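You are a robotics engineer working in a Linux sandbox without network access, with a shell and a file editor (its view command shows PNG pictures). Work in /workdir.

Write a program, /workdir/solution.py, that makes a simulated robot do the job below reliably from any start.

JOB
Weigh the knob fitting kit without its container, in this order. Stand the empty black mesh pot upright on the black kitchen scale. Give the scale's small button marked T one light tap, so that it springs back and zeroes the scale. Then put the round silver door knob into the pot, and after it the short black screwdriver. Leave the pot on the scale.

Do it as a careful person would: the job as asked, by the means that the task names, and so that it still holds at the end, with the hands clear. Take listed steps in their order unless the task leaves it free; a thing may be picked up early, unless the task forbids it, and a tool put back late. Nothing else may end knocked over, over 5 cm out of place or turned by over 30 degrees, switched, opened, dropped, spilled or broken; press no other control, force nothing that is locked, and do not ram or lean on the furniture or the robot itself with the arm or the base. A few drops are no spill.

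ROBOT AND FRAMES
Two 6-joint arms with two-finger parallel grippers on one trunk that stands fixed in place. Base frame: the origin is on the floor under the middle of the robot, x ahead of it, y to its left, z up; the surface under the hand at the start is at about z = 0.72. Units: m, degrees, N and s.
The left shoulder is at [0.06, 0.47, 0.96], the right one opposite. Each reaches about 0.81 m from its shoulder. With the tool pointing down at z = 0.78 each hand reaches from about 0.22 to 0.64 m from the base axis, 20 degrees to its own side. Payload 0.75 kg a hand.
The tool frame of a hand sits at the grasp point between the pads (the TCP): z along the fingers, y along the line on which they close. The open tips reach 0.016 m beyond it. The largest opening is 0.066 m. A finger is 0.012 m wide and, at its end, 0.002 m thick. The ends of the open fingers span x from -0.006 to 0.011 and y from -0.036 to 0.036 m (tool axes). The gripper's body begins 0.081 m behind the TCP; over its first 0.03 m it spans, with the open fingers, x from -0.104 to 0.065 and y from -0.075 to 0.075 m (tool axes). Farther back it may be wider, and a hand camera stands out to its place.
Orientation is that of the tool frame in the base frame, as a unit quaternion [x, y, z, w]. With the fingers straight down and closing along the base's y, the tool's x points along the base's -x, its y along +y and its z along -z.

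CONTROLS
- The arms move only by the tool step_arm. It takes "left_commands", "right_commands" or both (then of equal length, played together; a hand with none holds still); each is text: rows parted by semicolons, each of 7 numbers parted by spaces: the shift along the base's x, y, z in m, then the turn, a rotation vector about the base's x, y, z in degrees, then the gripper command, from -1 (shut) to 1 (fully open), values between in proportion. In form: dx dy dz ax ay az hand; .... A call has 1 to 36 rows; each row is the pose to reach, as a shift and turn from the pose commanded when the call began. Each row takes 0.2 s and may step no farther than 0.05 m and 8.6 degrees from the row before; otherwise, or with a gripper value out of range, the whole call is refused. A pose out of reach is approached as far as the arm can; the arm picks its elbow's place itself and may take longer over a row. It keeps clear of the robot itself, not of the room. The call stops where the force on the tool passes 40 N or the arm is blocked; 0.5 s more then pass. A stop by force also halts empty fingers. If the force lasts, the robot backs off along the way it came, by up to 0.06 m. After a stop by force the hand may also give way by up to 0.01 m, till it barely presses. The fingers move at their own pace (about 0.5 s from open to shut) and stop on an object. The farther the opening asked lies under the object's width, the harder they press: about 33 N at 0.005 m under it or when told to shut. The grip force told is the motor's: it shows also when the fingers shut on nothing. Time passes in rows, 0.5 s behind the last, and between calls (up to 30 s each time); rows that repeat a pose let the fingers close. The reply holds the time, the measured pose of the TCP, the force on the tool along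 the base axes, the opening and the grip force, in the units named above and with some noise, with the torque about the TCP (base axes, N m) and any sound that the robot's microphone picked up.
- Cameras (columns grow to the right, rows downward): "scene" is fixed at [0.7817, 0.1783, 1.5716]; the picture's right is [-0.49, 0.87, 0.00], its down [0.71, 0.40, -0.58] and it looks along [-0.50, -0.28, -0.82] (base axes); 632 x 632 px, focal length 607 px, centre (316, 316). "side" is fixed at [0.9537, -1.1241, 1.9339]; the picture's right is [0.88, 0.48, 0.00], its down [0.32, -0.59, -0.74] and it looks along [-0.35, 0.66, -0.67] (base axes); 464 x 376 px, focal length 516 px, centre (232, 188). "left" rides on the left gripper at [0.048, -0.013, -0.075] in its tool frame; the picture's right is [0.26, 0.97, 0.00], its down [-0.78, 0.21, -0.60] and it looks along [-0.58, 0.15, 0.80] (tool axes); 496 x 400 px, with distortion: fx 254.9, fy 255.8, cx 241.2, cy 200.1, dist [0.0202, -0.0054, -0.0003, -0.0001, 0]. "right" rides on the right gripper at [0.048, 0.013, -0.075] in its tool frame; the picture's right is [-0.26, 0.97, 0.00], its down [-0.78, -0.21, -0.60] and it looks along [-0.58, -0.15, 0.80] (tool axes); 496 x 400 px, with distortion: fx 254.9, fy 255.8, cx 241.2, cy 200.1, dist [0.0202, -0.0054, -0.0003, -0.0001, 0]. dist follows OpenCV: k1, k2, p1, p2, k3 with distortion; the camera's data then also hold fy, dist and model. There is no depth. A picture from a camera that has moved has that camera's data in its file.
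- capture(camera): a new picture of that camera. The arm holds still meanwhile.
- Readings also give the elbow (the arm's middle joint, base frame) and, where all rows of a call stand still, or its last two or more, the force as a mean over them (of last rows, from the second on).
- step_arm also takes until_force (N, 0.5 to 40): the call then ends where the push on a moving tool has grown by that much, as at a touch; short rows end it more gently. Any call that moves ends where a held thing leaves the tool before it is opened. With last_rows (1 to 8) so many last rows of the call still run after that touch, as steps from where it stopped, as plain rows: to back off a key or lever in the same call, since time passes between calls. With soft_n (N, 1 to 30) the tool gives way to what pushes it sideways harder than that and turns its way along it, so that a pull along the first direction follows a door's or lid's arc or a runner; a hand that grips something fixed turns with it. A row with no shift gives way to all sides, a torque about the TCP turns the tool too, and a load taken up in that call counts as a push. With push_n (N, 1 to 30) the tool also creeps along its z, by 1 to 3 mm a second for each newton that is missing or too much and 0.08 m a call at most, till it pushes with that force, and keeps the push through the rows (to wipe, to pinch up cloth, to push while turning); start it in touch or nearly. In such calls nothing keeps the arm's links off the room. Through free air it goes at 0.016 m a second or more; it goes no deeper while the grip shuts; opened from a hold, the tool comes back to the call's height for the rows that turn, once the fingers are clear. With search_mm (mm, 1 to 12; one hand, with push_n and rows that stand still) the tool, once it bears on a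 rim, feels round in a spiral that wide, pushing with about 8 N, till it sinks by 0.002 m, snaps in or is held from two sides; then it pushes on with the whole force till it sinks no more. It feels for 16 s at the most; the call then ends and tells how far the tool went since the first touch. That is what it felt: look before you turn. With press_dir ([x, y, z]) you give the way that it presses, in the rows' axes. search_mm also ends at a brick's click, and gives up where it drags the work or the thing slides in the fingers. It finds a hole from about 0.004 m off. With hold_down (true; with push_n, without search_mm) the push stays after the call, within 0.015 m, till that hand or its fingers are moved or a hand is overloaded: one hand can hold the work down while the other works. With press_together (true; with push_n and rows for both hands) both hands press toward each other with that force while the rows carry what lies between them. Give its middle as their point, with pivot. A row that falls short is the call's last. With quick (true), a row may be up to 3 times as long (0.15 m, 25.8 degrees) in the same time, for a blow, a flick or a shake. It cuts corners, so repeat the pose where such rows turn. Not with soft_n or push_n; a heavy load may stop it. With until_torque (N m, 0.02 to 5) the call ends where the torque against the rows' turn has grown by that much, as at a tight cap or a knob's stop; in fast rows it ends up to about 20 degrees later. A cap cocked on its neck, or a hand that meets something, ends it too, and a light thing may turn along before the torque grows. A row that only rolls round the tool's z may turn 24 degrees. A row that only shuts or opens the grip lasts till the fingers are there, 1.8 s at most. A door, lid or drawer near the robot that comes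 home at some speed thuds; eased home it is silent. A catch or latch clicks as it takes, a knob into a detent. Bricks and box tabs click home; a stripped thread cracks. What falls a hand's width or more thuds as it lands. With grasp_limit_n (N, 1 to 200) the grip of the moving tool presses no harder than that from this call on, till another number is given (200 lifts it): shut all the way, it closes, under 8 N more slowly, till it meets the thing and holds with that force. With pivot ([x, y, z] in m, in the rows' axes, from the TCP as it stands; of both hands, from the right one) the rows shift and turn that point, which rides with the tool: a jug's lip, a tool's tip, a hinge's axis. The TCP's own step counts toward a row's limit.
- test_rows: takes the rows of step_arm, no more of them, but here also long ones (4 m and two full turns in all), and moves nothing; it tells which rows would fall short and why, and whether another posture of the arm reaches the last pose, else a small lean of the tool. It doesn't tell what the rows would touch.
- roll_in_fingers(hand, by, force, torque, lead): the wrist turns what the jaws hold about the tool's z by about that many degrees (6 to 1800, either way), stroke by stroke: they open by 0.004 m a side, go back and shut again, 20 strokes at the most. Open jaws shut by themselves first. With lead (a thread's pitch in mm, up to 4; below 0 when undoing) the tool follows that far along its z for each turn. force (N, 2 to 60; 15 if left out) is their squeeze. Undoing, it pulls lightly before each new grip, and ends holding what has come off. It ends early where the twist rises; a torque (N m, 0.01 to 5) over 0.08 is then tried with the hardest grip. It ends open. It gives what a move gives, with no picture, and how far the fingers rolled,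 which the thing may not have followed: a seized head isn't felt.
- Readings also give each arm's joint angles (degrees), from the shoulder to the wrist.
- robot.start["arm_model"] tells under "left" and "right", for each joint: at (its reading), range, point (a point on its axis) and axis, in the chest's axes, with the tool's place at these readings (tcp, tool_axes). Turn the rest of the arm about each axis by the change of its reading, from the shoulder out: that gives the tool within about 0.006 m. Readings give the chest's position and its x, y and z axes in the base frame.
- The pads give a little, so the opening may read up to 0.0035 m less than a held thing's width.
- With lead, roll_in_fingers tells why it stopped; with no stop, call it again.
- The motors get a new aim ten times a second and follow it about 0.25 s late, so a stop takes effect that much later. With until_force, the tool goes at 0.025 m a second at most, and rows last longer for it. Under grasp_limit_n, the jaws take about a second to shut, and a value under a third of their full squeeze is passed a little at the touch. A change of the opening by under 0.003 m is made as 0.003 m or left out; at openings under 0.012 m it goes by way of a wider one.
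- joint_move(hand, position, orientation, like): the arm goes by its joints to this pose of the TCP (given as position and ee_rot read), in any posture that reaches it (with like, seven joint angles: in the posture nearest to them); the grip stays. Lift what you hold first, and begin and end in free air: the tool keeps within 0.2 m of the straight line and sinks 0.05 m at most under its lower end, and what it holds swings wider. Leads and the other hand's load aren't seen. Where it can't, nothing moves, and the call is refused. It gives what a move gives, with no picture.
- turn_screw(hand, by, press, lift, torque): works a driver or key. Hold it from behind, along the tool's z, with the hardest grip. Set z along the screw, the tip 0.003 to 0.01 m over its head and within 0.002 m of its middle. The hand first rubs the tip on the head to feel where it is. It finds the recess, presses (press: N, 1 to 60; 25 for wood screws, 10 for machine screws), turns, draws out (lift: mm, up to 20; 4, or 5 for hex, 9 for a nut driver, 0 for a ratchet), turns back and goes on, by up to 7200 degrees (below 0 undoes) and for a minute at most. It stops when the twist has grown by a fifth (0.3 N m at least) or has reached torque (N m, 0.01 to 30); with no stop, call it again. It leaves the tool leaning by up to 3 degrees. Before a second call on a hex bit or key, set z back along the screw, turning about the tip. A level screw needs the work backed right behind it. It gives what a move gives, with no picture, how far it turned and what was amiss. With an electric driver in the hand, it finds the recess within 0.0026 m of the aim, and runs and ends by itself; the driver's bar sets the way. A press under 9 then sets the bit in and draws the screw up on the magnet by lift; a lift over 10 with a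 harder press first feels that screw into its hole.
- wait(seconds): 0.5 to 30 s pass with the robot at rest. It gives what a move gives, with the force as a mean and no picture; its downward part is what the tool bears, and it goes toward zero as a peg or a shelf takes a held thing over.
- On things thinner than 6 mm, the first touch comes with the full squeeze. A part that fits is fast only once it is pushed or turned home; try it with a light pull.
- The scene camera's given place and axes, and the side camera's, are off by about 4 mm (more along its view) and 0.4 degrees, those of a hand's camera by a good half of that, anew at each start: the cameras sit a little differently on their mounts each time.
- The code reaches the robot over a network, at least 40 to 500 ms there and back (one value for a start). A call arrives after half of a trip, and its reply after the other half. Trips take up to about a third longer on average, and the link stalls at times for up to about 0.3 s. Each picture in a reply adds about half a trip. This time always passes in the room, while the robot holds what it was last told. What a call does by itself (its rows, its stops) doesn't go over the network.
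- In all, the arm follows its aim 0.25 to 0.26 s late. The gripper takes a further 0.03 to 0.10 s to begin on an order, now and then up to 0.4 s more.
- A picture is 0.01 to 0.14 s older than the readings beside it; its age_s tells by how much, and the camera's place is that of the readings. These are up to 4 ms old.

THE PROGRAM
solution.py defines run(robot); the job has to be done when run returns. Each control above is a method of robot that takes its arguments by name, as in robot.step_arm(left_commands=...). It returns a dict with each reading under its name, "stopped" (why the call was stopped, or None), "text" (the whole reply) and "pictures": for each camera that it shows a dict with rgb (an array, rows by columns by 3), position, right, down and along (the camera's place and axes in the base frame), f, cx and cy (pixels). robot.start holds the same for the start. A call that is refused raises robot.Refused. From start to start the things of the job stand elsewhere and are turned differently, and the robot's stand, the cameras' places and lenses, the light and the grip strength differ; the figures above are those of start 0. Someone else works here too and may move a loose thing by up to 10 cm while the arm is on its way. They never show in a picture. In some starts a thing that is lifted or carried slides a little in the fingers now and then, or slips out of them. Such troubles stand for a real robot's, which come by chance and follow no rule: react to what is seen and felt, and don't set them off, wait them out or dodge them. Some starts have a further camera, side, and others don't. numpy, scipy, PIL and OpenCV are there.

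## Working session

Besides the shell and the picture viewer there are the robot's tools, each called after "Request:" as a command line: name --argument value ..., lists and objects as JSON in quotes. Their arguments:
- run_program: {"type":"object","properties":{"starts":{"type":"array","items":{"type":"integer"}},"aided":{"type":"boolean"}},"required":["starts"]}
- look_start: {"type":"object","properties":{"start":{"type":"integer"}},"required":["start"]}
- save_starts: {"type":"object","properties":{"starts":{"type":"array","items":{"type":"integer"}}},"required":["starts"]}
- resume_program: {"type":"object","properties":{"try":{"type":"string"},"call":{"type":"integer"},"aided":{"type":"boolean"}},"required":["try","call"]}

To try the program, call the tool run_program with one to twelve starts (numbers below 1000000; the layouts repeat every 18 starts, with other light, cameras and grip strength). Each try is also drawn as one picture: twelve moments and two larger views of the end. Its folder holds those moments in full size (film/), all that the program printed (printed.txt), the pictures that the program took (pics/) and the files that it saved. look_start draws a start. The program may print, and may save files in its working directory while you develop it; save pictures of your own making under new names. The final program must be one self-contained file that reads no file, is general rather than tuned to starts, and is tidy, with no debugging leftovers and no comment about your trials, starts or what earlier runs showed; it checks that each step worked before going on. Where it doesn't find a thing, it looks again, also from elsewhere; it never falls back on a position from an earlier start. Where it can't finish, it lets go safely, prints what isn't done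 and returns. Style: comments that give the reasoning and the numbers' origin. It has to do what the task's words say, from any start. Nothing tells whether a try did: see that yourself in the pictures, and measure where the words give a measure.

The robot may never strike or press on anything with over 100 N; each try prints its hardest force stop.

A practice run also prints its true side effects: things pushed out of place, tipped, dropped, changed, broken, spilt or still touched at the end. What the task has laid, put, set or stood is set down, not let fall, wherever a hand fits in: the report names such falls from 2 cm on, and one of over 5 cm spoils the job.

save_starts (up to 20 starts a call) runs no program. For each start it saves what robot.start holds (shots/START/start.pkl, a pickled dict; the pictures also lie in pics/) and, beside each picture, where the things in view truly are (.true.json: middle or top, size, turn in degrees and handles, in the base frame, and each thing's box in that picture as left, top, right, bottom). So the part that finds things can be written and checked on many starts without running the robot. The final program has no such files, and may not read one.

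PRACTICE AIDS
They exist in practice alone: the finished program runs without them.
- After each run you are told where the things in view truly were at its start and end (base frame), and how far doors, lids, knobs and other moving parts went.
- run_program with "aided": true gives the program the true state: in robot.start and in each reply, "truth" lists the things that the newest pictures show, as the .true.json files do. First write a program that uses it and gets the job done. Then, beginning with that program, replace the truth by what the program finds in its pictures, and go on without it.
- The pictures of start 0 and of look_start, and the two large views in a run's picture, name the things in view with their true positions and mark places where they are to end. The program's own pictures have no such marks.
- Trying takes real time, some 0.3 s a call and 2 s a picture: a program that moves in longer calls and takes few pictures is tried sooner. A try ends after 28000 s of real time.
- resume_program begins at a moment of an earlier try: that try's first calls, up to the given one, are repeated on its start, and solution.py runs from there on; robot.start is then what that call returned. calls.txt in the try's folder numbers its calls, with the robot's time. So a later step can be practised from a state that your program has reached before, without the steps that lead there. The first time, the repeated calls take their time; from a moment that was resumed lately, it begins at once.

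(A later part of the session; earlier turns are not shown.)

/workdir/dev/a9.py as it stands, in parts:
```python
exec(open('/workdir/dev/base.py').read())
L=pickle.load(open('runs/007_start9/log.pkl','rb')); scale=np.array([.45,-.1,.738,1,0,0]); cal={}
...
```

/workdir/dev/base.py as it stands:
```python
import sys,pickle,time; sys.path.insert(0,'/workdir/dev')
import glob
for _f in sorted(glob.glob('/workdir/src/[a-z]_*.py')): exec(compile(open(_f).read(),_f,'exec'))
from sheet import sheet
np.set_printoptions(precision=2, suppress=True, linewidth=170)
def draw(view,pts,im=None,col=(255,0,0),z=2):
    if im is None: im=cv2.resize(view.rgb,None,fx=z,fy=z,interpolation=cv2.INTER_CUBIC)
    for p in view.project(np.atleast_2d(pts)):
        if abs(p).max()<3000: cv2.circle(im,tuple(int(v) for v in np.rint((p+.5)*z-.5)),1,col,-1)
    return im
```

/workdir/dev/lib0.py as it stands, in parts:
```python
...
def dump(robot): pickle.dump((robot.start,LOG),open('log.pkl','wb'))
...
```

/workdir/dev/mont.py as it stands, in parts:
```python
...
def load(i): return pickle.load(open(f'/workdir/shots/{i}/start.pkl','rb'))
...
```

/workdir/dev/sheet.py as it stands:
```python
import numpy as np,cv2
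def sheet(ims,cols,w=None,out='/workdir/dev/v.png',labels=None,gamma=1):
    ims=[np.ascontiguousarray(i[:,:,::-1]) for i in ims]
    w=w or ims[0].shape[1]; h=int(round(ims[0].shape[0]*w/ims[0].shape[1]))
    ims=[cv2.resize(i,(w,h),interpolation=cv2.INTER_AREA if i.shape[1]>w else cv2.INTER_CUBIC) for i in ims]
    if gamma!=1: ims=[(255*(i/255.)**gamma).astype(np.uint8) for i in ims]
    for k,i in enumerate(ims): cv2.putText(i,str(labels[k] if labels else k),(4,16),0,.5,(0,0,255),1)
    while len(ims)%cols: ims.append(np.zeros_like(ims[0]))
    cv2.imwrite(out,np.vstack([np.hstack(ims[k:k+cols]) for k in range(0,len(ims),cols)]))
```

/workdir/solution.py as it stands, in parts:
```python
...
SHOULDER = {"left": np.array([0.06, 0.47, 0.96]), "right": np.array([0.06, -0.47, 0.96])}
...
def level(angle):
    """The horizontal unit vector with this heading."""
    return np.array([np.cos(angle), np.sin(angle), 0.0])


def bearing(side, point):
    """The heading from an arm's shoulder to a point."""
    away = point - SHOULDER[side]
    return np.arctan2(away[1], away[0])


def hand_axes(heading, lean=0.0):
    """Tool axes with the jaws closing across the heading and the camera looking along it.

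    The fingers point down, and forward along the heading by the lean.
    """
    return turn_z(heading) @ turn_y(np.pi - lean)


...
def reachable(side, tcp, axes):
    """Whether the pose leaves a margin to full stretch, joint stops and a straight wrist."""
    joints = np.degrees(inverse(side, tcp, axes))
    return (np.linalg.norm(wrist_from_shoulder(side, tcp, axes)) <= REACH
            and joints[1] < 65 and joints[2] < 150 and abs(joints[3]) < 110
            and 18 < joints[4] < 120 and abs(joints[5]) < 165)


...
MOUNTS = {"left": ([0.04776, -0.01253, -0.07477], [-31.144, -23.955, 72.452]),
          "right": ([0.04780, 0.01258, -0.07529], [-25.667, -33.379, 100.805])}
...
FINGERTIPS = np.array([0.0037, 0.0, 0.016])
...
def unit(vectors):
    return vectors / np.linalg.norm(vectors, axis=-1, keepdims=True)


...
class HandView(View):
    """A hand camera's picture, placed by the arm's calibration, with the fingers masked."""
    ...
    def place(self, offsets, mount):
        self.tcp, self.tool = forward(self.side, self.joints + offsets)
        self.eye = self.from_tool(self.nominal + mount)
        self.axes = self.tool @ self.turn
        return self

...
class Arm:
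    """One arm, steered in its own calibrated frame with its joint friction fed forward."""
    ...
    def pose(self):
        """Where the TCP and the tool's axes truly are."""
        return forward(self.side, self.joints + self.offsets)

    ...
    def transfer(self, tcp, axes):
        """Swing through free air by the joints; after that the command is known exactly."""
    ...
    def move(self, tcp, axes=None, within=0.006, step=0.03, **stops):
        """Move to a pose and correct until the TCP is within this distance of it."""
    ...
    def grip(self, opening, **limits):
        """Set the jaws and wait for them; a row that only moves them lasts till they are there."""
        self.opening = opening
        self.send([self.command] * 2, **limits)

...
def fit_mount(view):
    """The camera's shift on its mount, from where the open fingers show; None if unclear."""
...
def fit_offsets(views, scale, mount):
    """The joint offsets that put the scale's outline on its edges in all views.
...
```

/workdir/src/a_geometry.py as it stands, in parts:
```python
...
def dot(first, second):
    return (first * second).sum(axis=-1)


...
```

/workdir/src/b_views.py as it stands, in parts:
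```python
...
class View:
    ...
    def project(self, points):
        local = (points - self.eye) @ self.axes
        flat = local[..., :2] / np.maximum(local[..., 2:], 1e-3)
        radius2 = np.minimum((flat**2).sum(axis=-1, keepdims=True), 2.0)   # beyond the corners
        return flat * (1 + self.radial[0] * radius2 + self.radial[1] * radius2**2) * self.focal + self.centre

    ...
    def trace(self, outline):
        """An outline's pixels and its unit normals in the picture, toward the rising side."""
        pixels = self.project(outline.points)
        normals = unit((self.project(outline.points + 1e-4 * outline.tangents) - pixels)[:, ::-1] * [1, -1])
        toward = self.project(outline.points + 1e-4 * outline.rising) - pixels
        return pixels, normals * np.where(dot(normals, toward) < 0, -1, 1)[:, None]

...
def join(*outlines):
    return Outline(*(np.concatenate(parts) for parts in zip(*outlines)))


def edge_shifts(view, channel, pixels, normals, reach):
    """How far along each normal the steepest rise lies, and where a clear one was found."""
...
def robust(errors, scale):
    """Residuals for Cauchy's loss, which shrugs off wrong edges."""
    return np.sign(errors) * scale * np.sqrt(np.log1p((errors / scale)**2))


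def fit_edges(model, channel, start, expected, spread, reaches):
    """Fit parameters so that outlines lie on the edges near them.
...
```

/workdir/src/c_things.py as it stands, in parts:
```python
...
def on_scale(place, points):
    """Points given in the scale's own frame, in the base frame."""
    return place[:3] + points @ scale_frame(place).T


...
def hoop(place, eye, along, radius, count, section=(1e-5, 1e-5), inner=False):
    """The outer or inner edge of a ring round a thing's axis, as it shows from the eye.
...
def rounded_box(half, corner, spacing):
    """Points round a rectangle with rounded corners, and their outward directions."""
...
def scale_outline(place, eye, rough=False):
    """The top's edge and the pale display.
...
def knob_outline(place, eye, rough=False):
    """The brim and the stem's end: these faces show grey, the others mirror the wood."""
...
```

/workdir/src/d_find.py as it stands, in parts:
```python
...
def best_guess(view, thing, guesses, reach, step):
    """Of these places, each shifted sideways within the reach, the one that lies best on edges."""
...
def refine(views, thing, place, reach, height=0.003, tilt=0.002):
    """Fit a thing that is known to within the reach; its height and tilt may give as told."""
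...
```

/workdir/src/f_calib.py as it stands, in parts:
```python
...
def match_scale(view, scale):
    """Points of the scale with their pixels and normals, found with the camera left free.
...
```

View /workdir/dev/v.png

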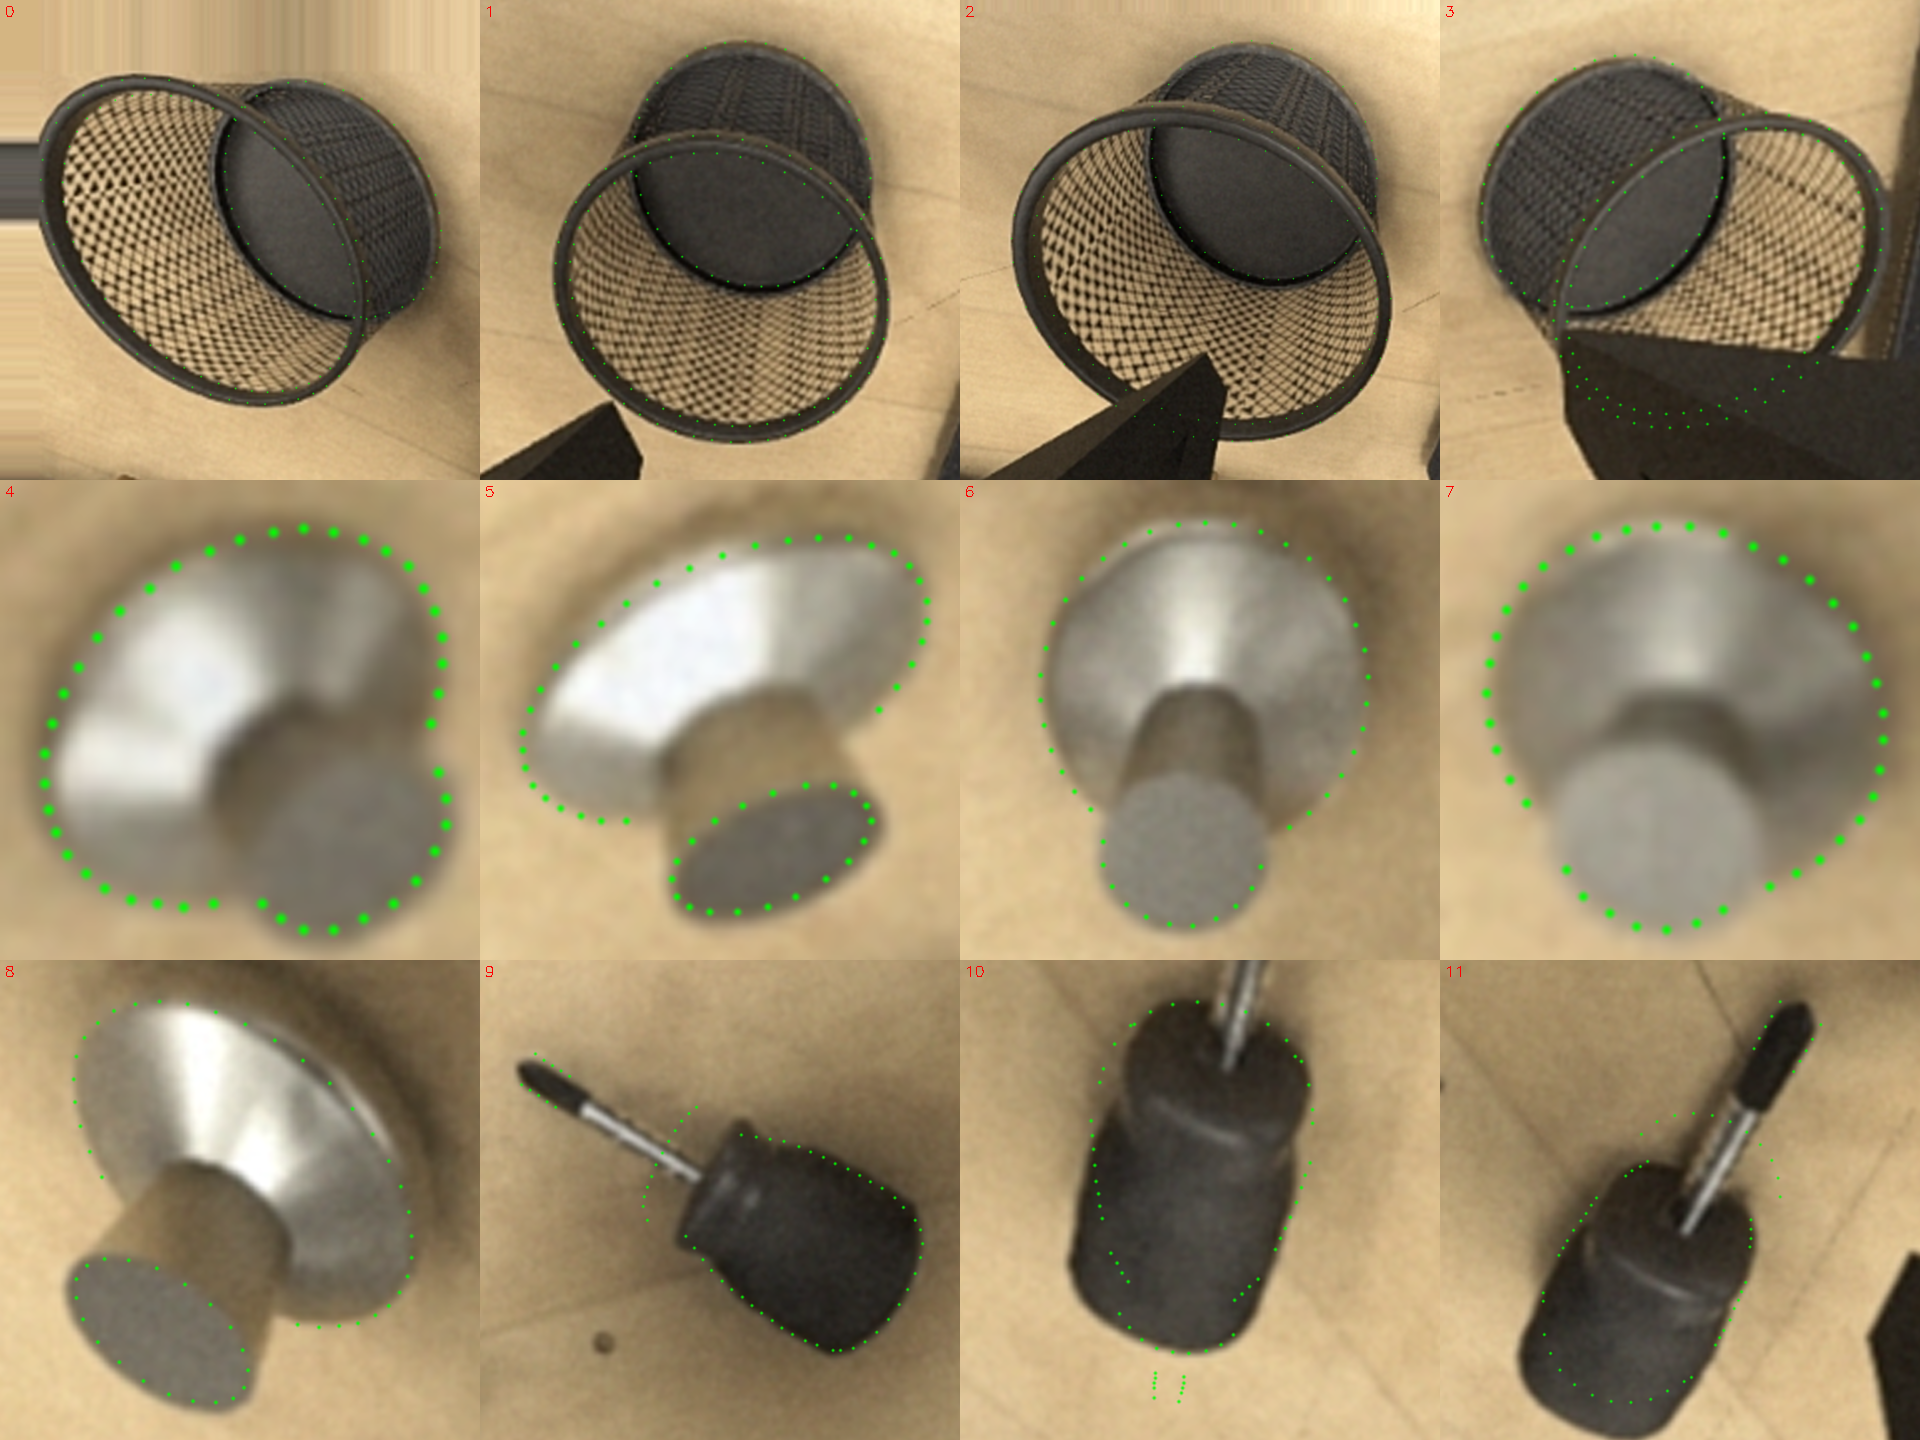

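```bash
cd /workdir && df -h . | tail -1; ls runs/007_start9/pics | head -8; grep capture runs/007_start9/calls.txt | head -3; cat > dev/e6.py <<'E'
import pickle
np.set_printoptions(precision=1, suppress=True, linewidth=160)
def tipto(A,tip,axes=None,within=.002,step=.01):
    axes=A.goal[1] if axes is None else axes
    r=A.move(tip-axes@FINGERTIPS,axes,within,step)
    if not r: raise SystemExit('STOP '+A.reply['text'][:300])
def tip(A): p,R=A.pose(); return p+R@FINGERTIPS
def run(robot):
    T={t['name']:t for t in robot.start['truth']}; LOG=[]; out=open('o.txt','w')
    def P(*a): print(*a,file=out,flush=True)
    def snap(A,tag):
        rep=robot.capture(camera=A.side); pic=rep['pictures'][A.side]
        LOG.append(dict(tag=tag,cam=A.side,pic=pic,truth=rep['truth'],w=A.width,off=A.offsets,mount=A.mount))
        return HandView(pic,A.side,A.width,A.offsets,A.mount)
    def tr(n): return [t for t in LOG[-1]['truth'] if t['name']==n][0]
    scale=np.array([*T['kitchen scale']['centre'][:2],.738,1,0,0]); L=Arm(robot,'left'); R=Arm(robot,'right')
    park=lambda A:np.array([.36,SHOULDER[A.side][1]*.85,.98])
    def aim(A,c,dist,dh,lean,tag):
        ax=hand_axes(bearing(A.side,c)+np.radians(dh),np.radians(lean)); d=unit(np.array([-.3,0,1])); tcp=c-ax@(np.array(MOUNTS[A.side][0])+dist*d)
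        if not reachable(A.side,tcp,ax) or tcp[2]<.79: P('skip',tag,dh,lean); return
        if tcp[2]<.87 and np.linalg.norm(tcp[:2]-np.array(T['pen pot']['centre'][:2]))<.17: P('skip pot',tag,dh,lean); return
        A.move(A.goal[0]*[1,1,0]+[0,0,max(A.goal[0][2],.87)],within=.03,step=.045); A.move(tcp*[1,1,0]+[0,0,max(tcp[2],.87)],ax,.03,.045); A.move(tcp,ax,.01); return snap(A,tag)
    try:
        for A in(R,L): A.transfer(park(A),hand_axes(0)); A.v0=snap(A,'mount')
        for A in(L,R):
            V=[]; b=bearing(A.side,scale[:3]); d=np.linalg.norm(scale[:2]-SHOULDER[A.side][:2])
            for back,z,lean,dh in((.11,.94,0,0),(.16,.89,25,0)):
                p=np.r_[scale[:2],z]-max(back,d-.56)*level(b); A.move(p,hand_axes(b+np.radians(dh),np.radians(lean)),.01); V.append(snap(A,'scale'))
            A.mount,sup=fit_mount(V+[A.v0]); M=[match_scale(v.place(A.offsets,A.mount),scale) for v in V]; P([m is not None for m in M])
            A.offsets,sc2,err=fit_offsets([m for m in M if m],scale,A.mount); A.goal=A.pose(); P(A.side,A.mount*1e3,sup,np.degrees(A.offsets),(sc2-scale)*1e3,err)
            for a in((.3,60,10),(.28,-60,10),(.26,100,0),(.3,0,20),(.22,0,20),(.25,35,35),(.25,0,-12)): aim(A,scale[:3]-[.03,0,0],*a,'scale')
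            if A is R:
                c=np.array([*T['pen pot']['centre'][:2],.78])
                for a in((.26,0,0),(.21,0,10),(.21,80,0),(.22,0,30),(.21,170,-10),(.21,-100,10)): aim(A,c,*a,'pot')
            else:
                c=np.array([*T['spare door knob']['centre'][:2],.735])
                for a in((.26,0,0),(.18,0,10),(.18,80,0),(.19,0,30),(.18,150,-10)): aim(A,c,*a,'knob')
                c=np.array(T['stubby screwdriver']['centre'])
                for a in((.26,0,0),(.18,0,-15),(.18,80,-15),(.19,0,25),(.18,150,-15),(.18,-90,-15)): aim(A,c,*a,'sd')
            A.move(A.goal[0]*[1,1,0]+[0,0,.93],within=.03)
            btn=on_scale(sc2,BUTTON); b=bearing(A.side,btn)
            for lean in(18,25,32):
                ax=hand_axes(b,np.radians(lean))
                if reachable(A.side,btn+[0,0,.05],ax): break
            tipto(A,btn+[0,0,.2]-.06*level(b),ax,.01,.03); tipto(A,btn+[0,0,.08]-.03*level(b),ax,.005,.02); snap(A,'btn'); A.grip(0.); tipto(A,btn+[0,0,.03]); v=snap(A,'btn'); s=refine([v],SCALE,sc2,.006,.005); P('scale close',(s.place-sc2)*1e3,s[1:]); btn=on_scale(s.place,BUTTON)
            for dz in(12,8,6,4.5,3,1.5,0,-1.5,-3):
                tipto(A,btn+[0,0,dz*1e-3],None,.1)
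                if dz>9: continue
                snap(A,'press'); now=tr('kitchen scale tare button')['now']; P('press',lean,dz,(tip(A)-btn)*1e3,now)
                if now>.0008: break
            tipto(A,btn+[0,0,.2]-.06*level(b),ax,.01,.03); A.grip(.066); A.move(park(A),hand_axes(0),.02)
    finally: pickle.dump(LOG,open('log.pkl','wb'))
E
cat src/[a-f]_*.py dev/e6.py > solution.py; python3 -c "import solution"
```

```text
/dev/vda        252G  1.7G   80G   2% /
000_left.json
000_left.png
000_right.json
000_right.png
000_scene.json
000_scene.png
000_side.json
000_side.png
2 1.3 s capture
4 3.4 s capture
6 6.8 s capture
```

Request:
run_program --starts '[1,8,14]' --aided true

```text
start 1: the program ran to its end; ended at 215 s after 142 calls; force stops 0; side effects: none; picture: runs/008_start1/film.png
truly, at the start (base frame, m): pen pot middle [0.447, -0.16, 0.769], turned 10.0 degrees; kitchen scale pan top [0.468, 0.0, 0.738], turned -90.0 degrees; kitchen scale tare button middle [0.364, -0.055, 0.739], slid to -0.0 (shut 0.0, open 0.002); spare door knob middle [0.358, 0.274, 0.734], turned -78.0 degrees; stubby screwdriver middle [0.496, 0.202, 0.736], turned 42.0 degrees; kitchen scale middle [0.45, 0.0, 0.729], turned -90.0 degrees
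truly, at the end (base frame, m): pen pot middle [0.447, -0.16, 0.769], turned 10.0 degrees; kitchen scale pan top [0.468, 0.0, 0.738], turned -90.0 degrees; kitchen scale tare button middle [0.364, -0.055, 0.739], slid to -0.0 (shut 0.0, open 0.002); spare door knob middle [0.358, 0.274, 0.734], turned -78.0 degrees; stubby screwdriver middle [0.496, 0.202, 0.736], turned 42.0 degrees; screwdriver battery middle [0.671, 0.41, 0.741], turned 8.0 degrees; cordless screwdriver middle [0.661, 0.486, 0.741], turned 8.0 degrees
truly, parts that move: kitchen scale tare button slides from 0 (shut) to 2 (open) mm: -0 at the start, -0 to 1.2 on the way, -0 at the end; screwdriver bit holder turns from 0 (shut) to 360 (open) degrees: 0 at the start, 0 to 0 on the way, 0 at the end; screwdriver reverse button slides from 0 (shut) to 3 (open) mm: -0 at the start, -0 to -0 on the way, -0 at the end; screwdriver forward button slides from 0 (shut) to 3 (open) mm: -0 at the start, -0 to -0 on the way, -0 at the end

start 8: the program ran to its end; ended at 189 s after 138 calls; force stops 0; side effects: none; picture: runs/008_start8/film.png
truly, at the start (base frame, m): pen pot middle [0.497, -0.346, 0.769], turned 95.0 degrees; kitchen scale pan top [0.468, -0.05, 0.738], turned -90.0 degrees; kitchen scale tare button middle [0.364, -0.105, 0.739], slid to -0.0 (shut 0.0, open 0.002); spare door knob middle [0.398, 0.166, 0.734], turned 4.0 degrees; stubby screwdriver middle [0.484, 0.237, 0.736], turned 112.0 degrees; kitchen scale middle [0.45, -0.05, 0.729], turned -90.0 degrees; left door panel middle [0.746, -0.175, 0.78], turned 1.0 degrees
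truly, at the end (base frame, m): pen pot middle [0.497, -0.346, 0.769], turned 95.0 degrees; kitchen scale pan top [0.468, -0.05, 0.738], turned -90.0 degrees; kitchen scale tare button middle [0.364, -0.105, 0.739], slid to -0.0 (shut 0.0, open 0.002); spare door knob middle [0.398, 0.166, 0.734], turned 4.0 degrees; stubby screwdriver middle [0.484, 0.237, 0.736], turned 112.0 degrees; cordless screwdriver middle [0.661, 0.436, 0.741], turned 8.0 degrees; screwdriver battery middle [0.671, 0.36, 0.741], turned 8.0 degrees; kitchen scale middle [0.45, -0.05, 0.729], turned -90.0 degrees
truly, parts that move: kitchen scale tare button slides from 0 (shut) to 2 (open) mm: -0 at the start, -0 to 2 on the way, -0 at the end; screwdriver bit holder turns from 0 (shut) to 360 (open) degrees: 0 at the start, 0 to 0 on the way, 0 at the end; screwdriver reverse button slides from 0 (shut) to 3 (open) mm: -0 at the start, -0 to -0 on the way, -0 at the end; screwdriver forward button slides from 0 (shut) to 3 (open) mm: -0 at the start, -0 to -0 on the way, -0 at the end; left door release clip turns from 0 (shut) to 16 (open) degrees: -0 at the start, -0 to -0 on the way, -0 at the end

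start 14: the program ran to its end; ended at 177 s after 136 calls; force stops 0; side effects: none; picture: runs/008_start14/film.png
truly, at the start (base frame, m): pen pot middle [0.448, -0.354, 0.769], turned -94.0 degrees; kitchen scale pan top [0.418, -0.05, 0.738], turned -90.0 degrees; kitchen scale tare button middle [0.314, -0.105, 0.739], slid to -0.0 (shut 0.0, open 0.002); spare door knob middle [0.388, 0.148, 0.734], turned 0.0 degrees; stubby screwdriver middle [0.376, 0.245, 0.736], turned 39.0 degrees; kitchen scale middle [0.4, -0.05, 0.729], turned -90.0 degrees
truly, at the end (base frame, m): pen pot middle [0.448, -0.354, 0.769], turned -94.0 degrees; kitchen scale pan top [0.418, -0.05, 0.738], turned -90.0 degrees; kitchen scale tare button middle [0.314, -0.105, 0.739], slid to -0.0 (shut 0.0, open 0.002); spare door knob middle [0.388, 0.148, 0.734], turned 0.0 degrees; stubby screwdriver middle [0.376, 0.245, 0.736], turned 39.0 degrees; left door release clip middle [0.722, -0.565, 0.812], turned to -0.0 degrees (shut 0.0, open 16.0); padded batten middle [0.7, -0.265, 0.743], turned -89.0 degrees; kitchen scale middle [0.4, -0.05, 0.729], turned -90.0 degrees; left door panel middle [0.696, -0.175, 0.78], turned 1.0 degrees
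truly, parts that move: kitchen scale tare button slides from 0 (shut) to 2 (open) mm: -0 at the start, -0 to 2 on the way, -0 at the end; left door release clip turns from 0 (shut) to 16 (open) degrees: -0 at the start, -0 to -0 on the way, -0 at the end; screwdriver forward button slides from 0 (shut) to 3 (open) mm: -0 at the start, -0 to -0 on the way, -0 at the end; screwdriver bit holder turns from 0 (shut) to 360 (open) degrees: 0 at the start, 0 to 0 on the way, 0 at the end; screwdriver reverse button slides from 0 (shut) to 3 (open) mm: -0 at the start, -0 to -0 on the way, -0 at the end
```

```bash
cd /workdir
for s in 1 8 14; do echo == $s; cat runs/008_start$s/o.txt; done
```

```text
== 1
[True, True]
left [-1.1 -1.  -0.6] 0.8101851851851852 [-0.6 -1.   0.9  3.4  2.  -1.6] [-3.4  5.3  0.  -0.   2.   0. ] 0.5138340520491133
skip scale 100 0
skip scale 0 -12
skip knob 0 30
skip sd 0 -15
scale close [ 0.4  2.4  6.9 -0.  -7.4  0. ] (np.float64(0.8571428571428571), np.float64(0.2074074074074074))
press 18 8 [ 1.2 -1.3  9.9] -0.0
press 18 6 [-0.5  1.9  3.6] -0.0
press 18 4.5 [ 1.3 -0.3  4.8] -0.0
press 18 3 [0.4 1.6 1. ] -0.0
press 18 1.5 [-0.2  1.7  0. ] 0.0001
press 18 0 [-0.3  1.9 -0.3] 0.0002
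press 18 -1.5 [ 1.9 -1.5 -1. ] 0.0012
[True, True]
right [-0.6 -1.4  0.8] 0.7870370370370371 [-0.4 -1.5  1.8  0.5 -1.3 -0.5] [ 2.5  0.3  0.  -0.   5.6  0. ] 0.29748728166230737
skip scale 100 0
skip pot scale 0 20
skip pot scale 35 35
skip scale 0 -12
skip pot 170 -10
scale close [ 1.2  4.   0.2 -0.1  6.7  0. ] (np.float64(1.0), np.float64(0.07407407407407407))
press 18 8 [-0.6 -2.   7. ] 0.0004
press 18 6 [ 0.2 -0.3  6. ] 0.001
== 8
[True, True]
left [0.6 0.5 2.7] 0.8611111111111112 [-0.3 -0.6  0.6  0.9 -1.1 -0.1] [ 3.9 -1.5  0.  -0.  -2.4  0. ] 0.7234992203259996
skip scale 60 10
skip scale -60 10
skip scale 100 0
skip scale 0 -12
skip knob 0 30
scale close [ 2.9 -0.1 -2.1 -0.  -2.   0. ] (np.float64(0.8181818181818182), np.float64(0.24444444444444444))
press 25 8 [-0.2 -1.1  8.4] -0.0
press 25 6 [ 0.5 -0.7  7.9] 0.0007
press 25 4.5 [ 0.5 -0.4  6.3] 0.002
[True, True]
right [ 0.3 -0.6  1.8] 0.8055555555555556 [-0.5 -1.6  1.5  1.1  1.   0.5] [-4.2 -1.6  0.  -0.  -0.7  0. ] 0.3549369875242385
skip scale 100 0
skip scale 0 -12
skip pot 170 -10
scale close [ 1.4  2.7  0.2 -0.  -2.   0. ] (np.float64(1.0), np.float64(0.10185185185185185))
press 18 8 [-0.7 -0.2  6.9] 0.0
press 18 6 [-1.5 -0.4  5.9] 0.0008
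press 18 4.5 [-1.3 -0.3  4.9] 0.0018
== 14
[True, True]
left [-1.8  0.5 -2. ] 0.8333333333333334 [ 0.7 -1.2  1.  -2.8 -0.9  3.2] [ 1.2 -5.   0.  -0.  -0.9  0. ] 0.6990187341223684
skip scale -60 10
skip scale 100 0
skip scale 0 -12
skip knob 0 30
skip sd 0 25
scale close [ 2.5 -0.7 -1.7 -0.  -2.1  0. ] (np.float64(0.92), np.float64(0.18518518518518517))
press 18 8 [-0.  -0.5  7.6] 0.0006
press 18 6 [-0.1 -0.2  6.1] 0.002
[True, True]
right [-2.2  2.1  0.8] 0.8240740740740741 [-0.6 -1.5  1.5  1.2  0.  -2.1] [-0.6 -0.1  0.  -0.   2.8  0. ] 0.3497159745497775
skip scale 0 -12
skip pot 0 30
skip pot 170 -10
scale close [ 1.7  2.6  0.1  0.  -1.3  0. ] (np.float64(0.8571428571428571), np.float64(0.06481481481481481))
press 18 8 [0.5 1.4 9.3] -0.0
press 18 6 [-0.4  0.5  6.6] 0.0001
press 18 4.5 [-0.7 -0.   5.5] 0.0011
```

```bash
cd /workdir && cat > dev/b1.py <<'E'
exec(open('/workdir/dev/base.py').read())
NAMES={'pot':'pen pot','knob':'spare door knob','sd':'stubby screwdriver','scale':'kitchen scale'}
def tplace(e,k):
    T=[t for t in e['truth'] if t['name']==NAMES[k]]
    if not T: return None
    T=T[0]; c=np.array(T['centre'])
    return np.r_[c[:2],.738,1,0,0] if k=='scale' else np.r_[c[:2],.72,0,0,1]
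rim0,out0=rounded_box(SCALE_HALF,SCALE_CORNER,.008); win0,wout0=rounded_box(DISPLAY_HALF,0,.003)
S0=dict(hx=.11,hy=.085,cr=.02,sz=0,dx=-.088,dhx=.013,dhy=.031,dz=0, rr=.0385,rz=.094,rw=.0018,rh=.004,fr=.0375,fz=.004,fh=.004, br=.0158,bz=.007,er=.008,ez=.028)
keys=list(S0)
def outl(k,pl,eye,S):
    if k=='scale':
        c0=np.sign(rim0)*[.09,.065,0]; corner=np.abs(out0[:,0]*out0[:,1])>1e-6
        core=rim0-.02*out0; core=core*[(S['hx']-S['cr'])/.09,(S['hy']-S['cr'])/.065,0]
        pts=np.r_[core+S['cr']*out0+[0,0,S['sz']],win0*[S['dhx']/.013,S['dhy']/.031,1]+[S['dx'],0,S['dz']]]+pl[:3]
        o=scale_outline(pl,eye); return o._replace(points=pts)
    if k=='pot':
        r=(pl,eye,S['rz'],S['rr'],48,(S['rw'],S['rh'])); return join(hoop(*r),hoop(*r,inner=True),hoop(pl,eye,S['fz'],S['fr'],40,(.0015,S['fh'])))
    if k=='knob':
        o=knob_outline(pl,eye); return o._replace(points=np.r_[hoop(pl,eye,S['bz'],S['br'],40).points,hoop(pl,eye,S['ez'],S['er'],20).points])
res={}
for st in map(int,sys.argv[1:]):
    L=pickle.load(open(f'runs/008_start{st}/log.pkl','rb')); items=[]; x0=[]; sp=[]
    for j,side in enumerate(('left','right')):
        last=[e for e in L if e['cam']==side][-1]; x0+=[*last['off'],*last['mount'],0,0,0]; sp+=[*np.radians([1.5,1.5,1.5,3,3,3]),.0003,.0003,.0006,*np.radians([.25]*3)]
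        for e in L:
            if e['cam']!=side or e['tag'] in('press','mount','sd'): continue
            v=HandView(e['pic'],side,e['w'],last['off'],last['mount']); v.turn0=v.turn.copy(); v.tag=e['tag']
            for k in {'scale':['scale'],'btn':['scale'],'pot':['pot'],'knob':['knob']}[e['tag']]:
                pl=tplace(e,k)
                if pl is None: continue
                th={'scale':SCALE,'pot':POT,'knob':KNOB}[k]
                g=best_guess(v,th,[pl],.012,.002)[1]
                g,sup,iv=fit_edges(lambda p:[(v,outl(k,p,v.eye,S0))],th.channel,g,g,np.array([.02,.02,.008,.01,.01,.01]),(10,6,4,3,2))
                if sup<.5 or iv<.2: continue
                o=outl(k,g,v.eye,S0); px,nr=v.trace(o); sh,f=edge_shifts(v,th.channel,px,nr,2.5); f&=o.shown
                items.append((j,v,k,pl,px+sh[:,None]*nr,nr,f,th.channel))
    x0=np.array(x0+[S0[k] for k in keys]+[0]*6); sp=np.array(sp+[.003]*len(keys)+[.0003]*6); ex=x0.copy(); ex[:6]=ex[12:18]=0
    def model(x):
        S=dict(zip(keys,x[24:])); out=[]
        for j,v,k,pl,*_ in items:
            a=x[12*j:12*j+12]; v.turn=v.turn0@Rotation.from_rotvec(a[9:]).as_matrix(); v.place(a[:6],a[6:9]); q=['scale','pot','knob'].index(k)
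            out.append(outl(k,pl+[*x[-6:][2*q:2*q+2],0,0,0,0],v.eye,S))
        return out
    def errs(x): return [dot(it[1].project(o.points)-it[4],it[5])[it[6]] for it,o in zip(items,model(x))]
    x=x0
    for tol in(5,.7,.7):
        x=least_squares(lambda x:np.r_[robust(np.concatenate(errs(x)),tol)/1.5,(x-ex)/sp],x,x_scale=sp,max_nfev=8).x
        if tol<1:
            for n,(it,o) in enumerate(zip(items,model(x))):
                px,nr=it[1].trace(o); sh,f=edge_shifts(it[1],it[7],px,nr,2.5); items[n]=it[:4]+(px+sh[:,None]*nr,nr,f&o.shown,it[7])
    print(st); 
    for j in(0,1): a=x[12*j:12*j+12]; print('  off',np.degrees(a[:6]),'mount',a[6:9]*1e3,'rot',np.degrees(a[9:]))
    print('  ',' '.join('%s %.1f'%(k,v*1e3) for k,v in zip(keys,x[24:])))
    print('  ',' '.join('%s%s%.1f'%('LR'[it[0]],it[2][0],np.median(abs(e))) for it,e in zip(items,errs(x))))
    pickle.dump(x,open(f'dev/bundle{st}.pkl','wb'))
E
(python3 dev/b1.py 1 > /tmp/o1; python3 dev/b1.py 14 >> /tmp/o1) & python3 dev/b1.py 8; wait; cat /tmp/o1
```

```text
8
  off [-0.41 -0.23  0.22  0.74 -0.97 -0.29] mount [0.66 0.54 2.59] rot [ 0.11 -0.01 -0.07]
  off [-0.76  0.47 -0.9   1.14  1.89  0.31] mount [-0.15 -0.61  0.72] rot [-0.15  0.18  0.1 ]
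   hx 109.3 hy 84.2 cr 20.4 sz 0.1 dx -85.9 dhx 12.2 dhy 30.2 dz 2.1 rr 39.0 rz 97.0 rw 1.6 rh 3.9 fr 38.5 fz 6.9 fh 5.7 br 15.1 bz 6.0 er 7.8 ez 28.4
   Ls0.3 Ls0.3 Ls0.2 Ls0.3 Ls0.0 Lk0.4 Lk0.2 Lk0.7 Lk0.2 Ls0.3 Ls0.5 Rs0.3 Rs0.7 Rs0.8 Rs0.3 Rs0.3 Rs0.3 Rs0.3 Rp0.3 Rp0.5 Rp1.0 Rp0.5 Rp0.5 Rs0.5
1
  off [-0.4   0.38 -1.1   3.24  2.48 -1.28] mount [-1.46 -0.98 -0.41] rot [ 0.06 -0.1  -0.  ]
  off [-0.3  -0.47  0.62  0.73 -0.61 -0.  ] mount [-0.41 -1.39  0.23] rot [-0.31  0.1   0.12]
   hx 109.2 hy 84.2 cr 20.0 sz 1.3 dx -85.9 dhx 12.4 dhy 30.5 dz 2.9 rr 39.4 rz 95.6 rw 1.6 rh 4.2 fr 39.2 fz 4.8 fh 4.9 br 14.8 bz 5.1 er 7.8 ez 28.0
   Ls0.8 Ls0.8 Ls0.3 Ls0.3 Ls0.5 Ls0.5 Ls0.3 Lk0.5 Lk0.5 Lk0.8 Lk0.6 Ls0.5 Ls0.5 Rs0.3 Rs0.3 Rs0.3 Rs0.3 Rs0.2 Rp0.3 Rp0.3 Rp0.3 Rp0.5 Rp0.5 Rs0.3
14
  off [ 0.94 -0.17  0.11 -2.94 -0.09  3.19] mount [-1.61  0.51 -2.26] rot [-0.31  0.08  0.04]
  off [-0.69  0.04  0.07  1.32  0.39 -1.92] mount [-2.54  2.05  0.54] rot [-0.11  0.   -0.07]
   hx 109.4 hy 84.4 cr 20.3 sz -2.6 dx -85.9 dhx 12.3 dhy 30.3 dz -0.2 rr 39.3 rz 93.8 rw 1.6 rh 4.2 fr 39.0 fz 2.5 fh 5.6 br 15.0 bz 5.5 er 8.0 ez 27.6
   Ls0.2 Ls0.3 Ls0.2 Ls0.3 Ls0.3 Ls0.2 Lk0.5 Lk0.3 Lk0.6 Lk0.7 Ls0.5 Rs0.2 Rs0.3 Rs0.5 Rs0.3 Rs0.5 Rs0.2 Rs0.2 Rs0.2 Rp0.3 Rp0.3 Rp0.3 Rp0.3 Rs0.3
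```

```bash
cd /workdir && cat > dev/b2.py <<'E'
exec(open('/workdir/dev/base.py').read())
ims=[]
for st in(1,8,14):
    L=pickle.load(open(f'runs/008_start{st}/log.pkl','rb')); x=pickle.load(open(f'dev/bundle{st}.pkl','rb'))
    for e in L:
        if e['tag']!='sd': continue
        v=HandView(e['pic'],'left',e['w'],x[:6],x[6:9]); v.turn=v.turn@Rotation.from_rotvec(x[9:12]).as_matrix(); v.place(x[:6],x[6:9])
        T=[t for t in e['truth'] if t['name']=='stubby screwdriver'][0]; c=np.array(T['centre']); a=level(np.radians(T['yaw'])); r=unit(c-v.eye)
        if abs(r@a)>.3: continue
        sd=unit(np.cross(a,r)); s,t=np.meshgrid(np.arange(-.06,.06,.0002),np.arange(-.025,.025,.0002))
        px=v.project(c+s[...,None]*a+t[...,None]*sd).astype(np.float32); im=cv2.remap(v.rgb,px[...,0],px[...,1],cv2.INTER_CUBIC); im=(255*(im/255)**.7).astype(np.uint8)
        for k in range(0,600,50): im[::4,k]=(255,0,0)
        for k in range(25,250,50): im[k,::4]=(255,0,0)
        cv2.putText(im,'%d %.2f'%(st,r@a),(40,16),0,.5,(0,0,255)); ims.append(im)
    print(T)
sheet(ims,3)
E
python3 dev/b2.py
```

```text
{'name': 'stubby screwdriver', 'centre': [0.496, 0.202, 0.736], 'size': [0.095, 0.036, 0.033], 'yaw': 42.0, 'tilt': 0, 'foot_top_z': [0.72, 0.753], 'handles': [[0.477, 0.184, 0.736]]}
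{'name': 'stubby screwdriver', 'centre': [0.484, 0.237, 0.736], 'size': [0.095, 0.036, 0.033], 'yaw': 112.0, 'tilt': 0, 'foot_top_z': [0.72, 0.753], 'handles': [[0.494, 0.213, 0.736]]}
{'name': 'stubby screwdriver', 'centre': [0.376, 0.245, 0.736], 'size': [0.095, 0.036, 0.033], 'yaw': 39.0, 'tilt': 0, 'foot_top_z': [0.72, 0.753], 'handles': [[0.356, 0.229, 0.736]]}
```

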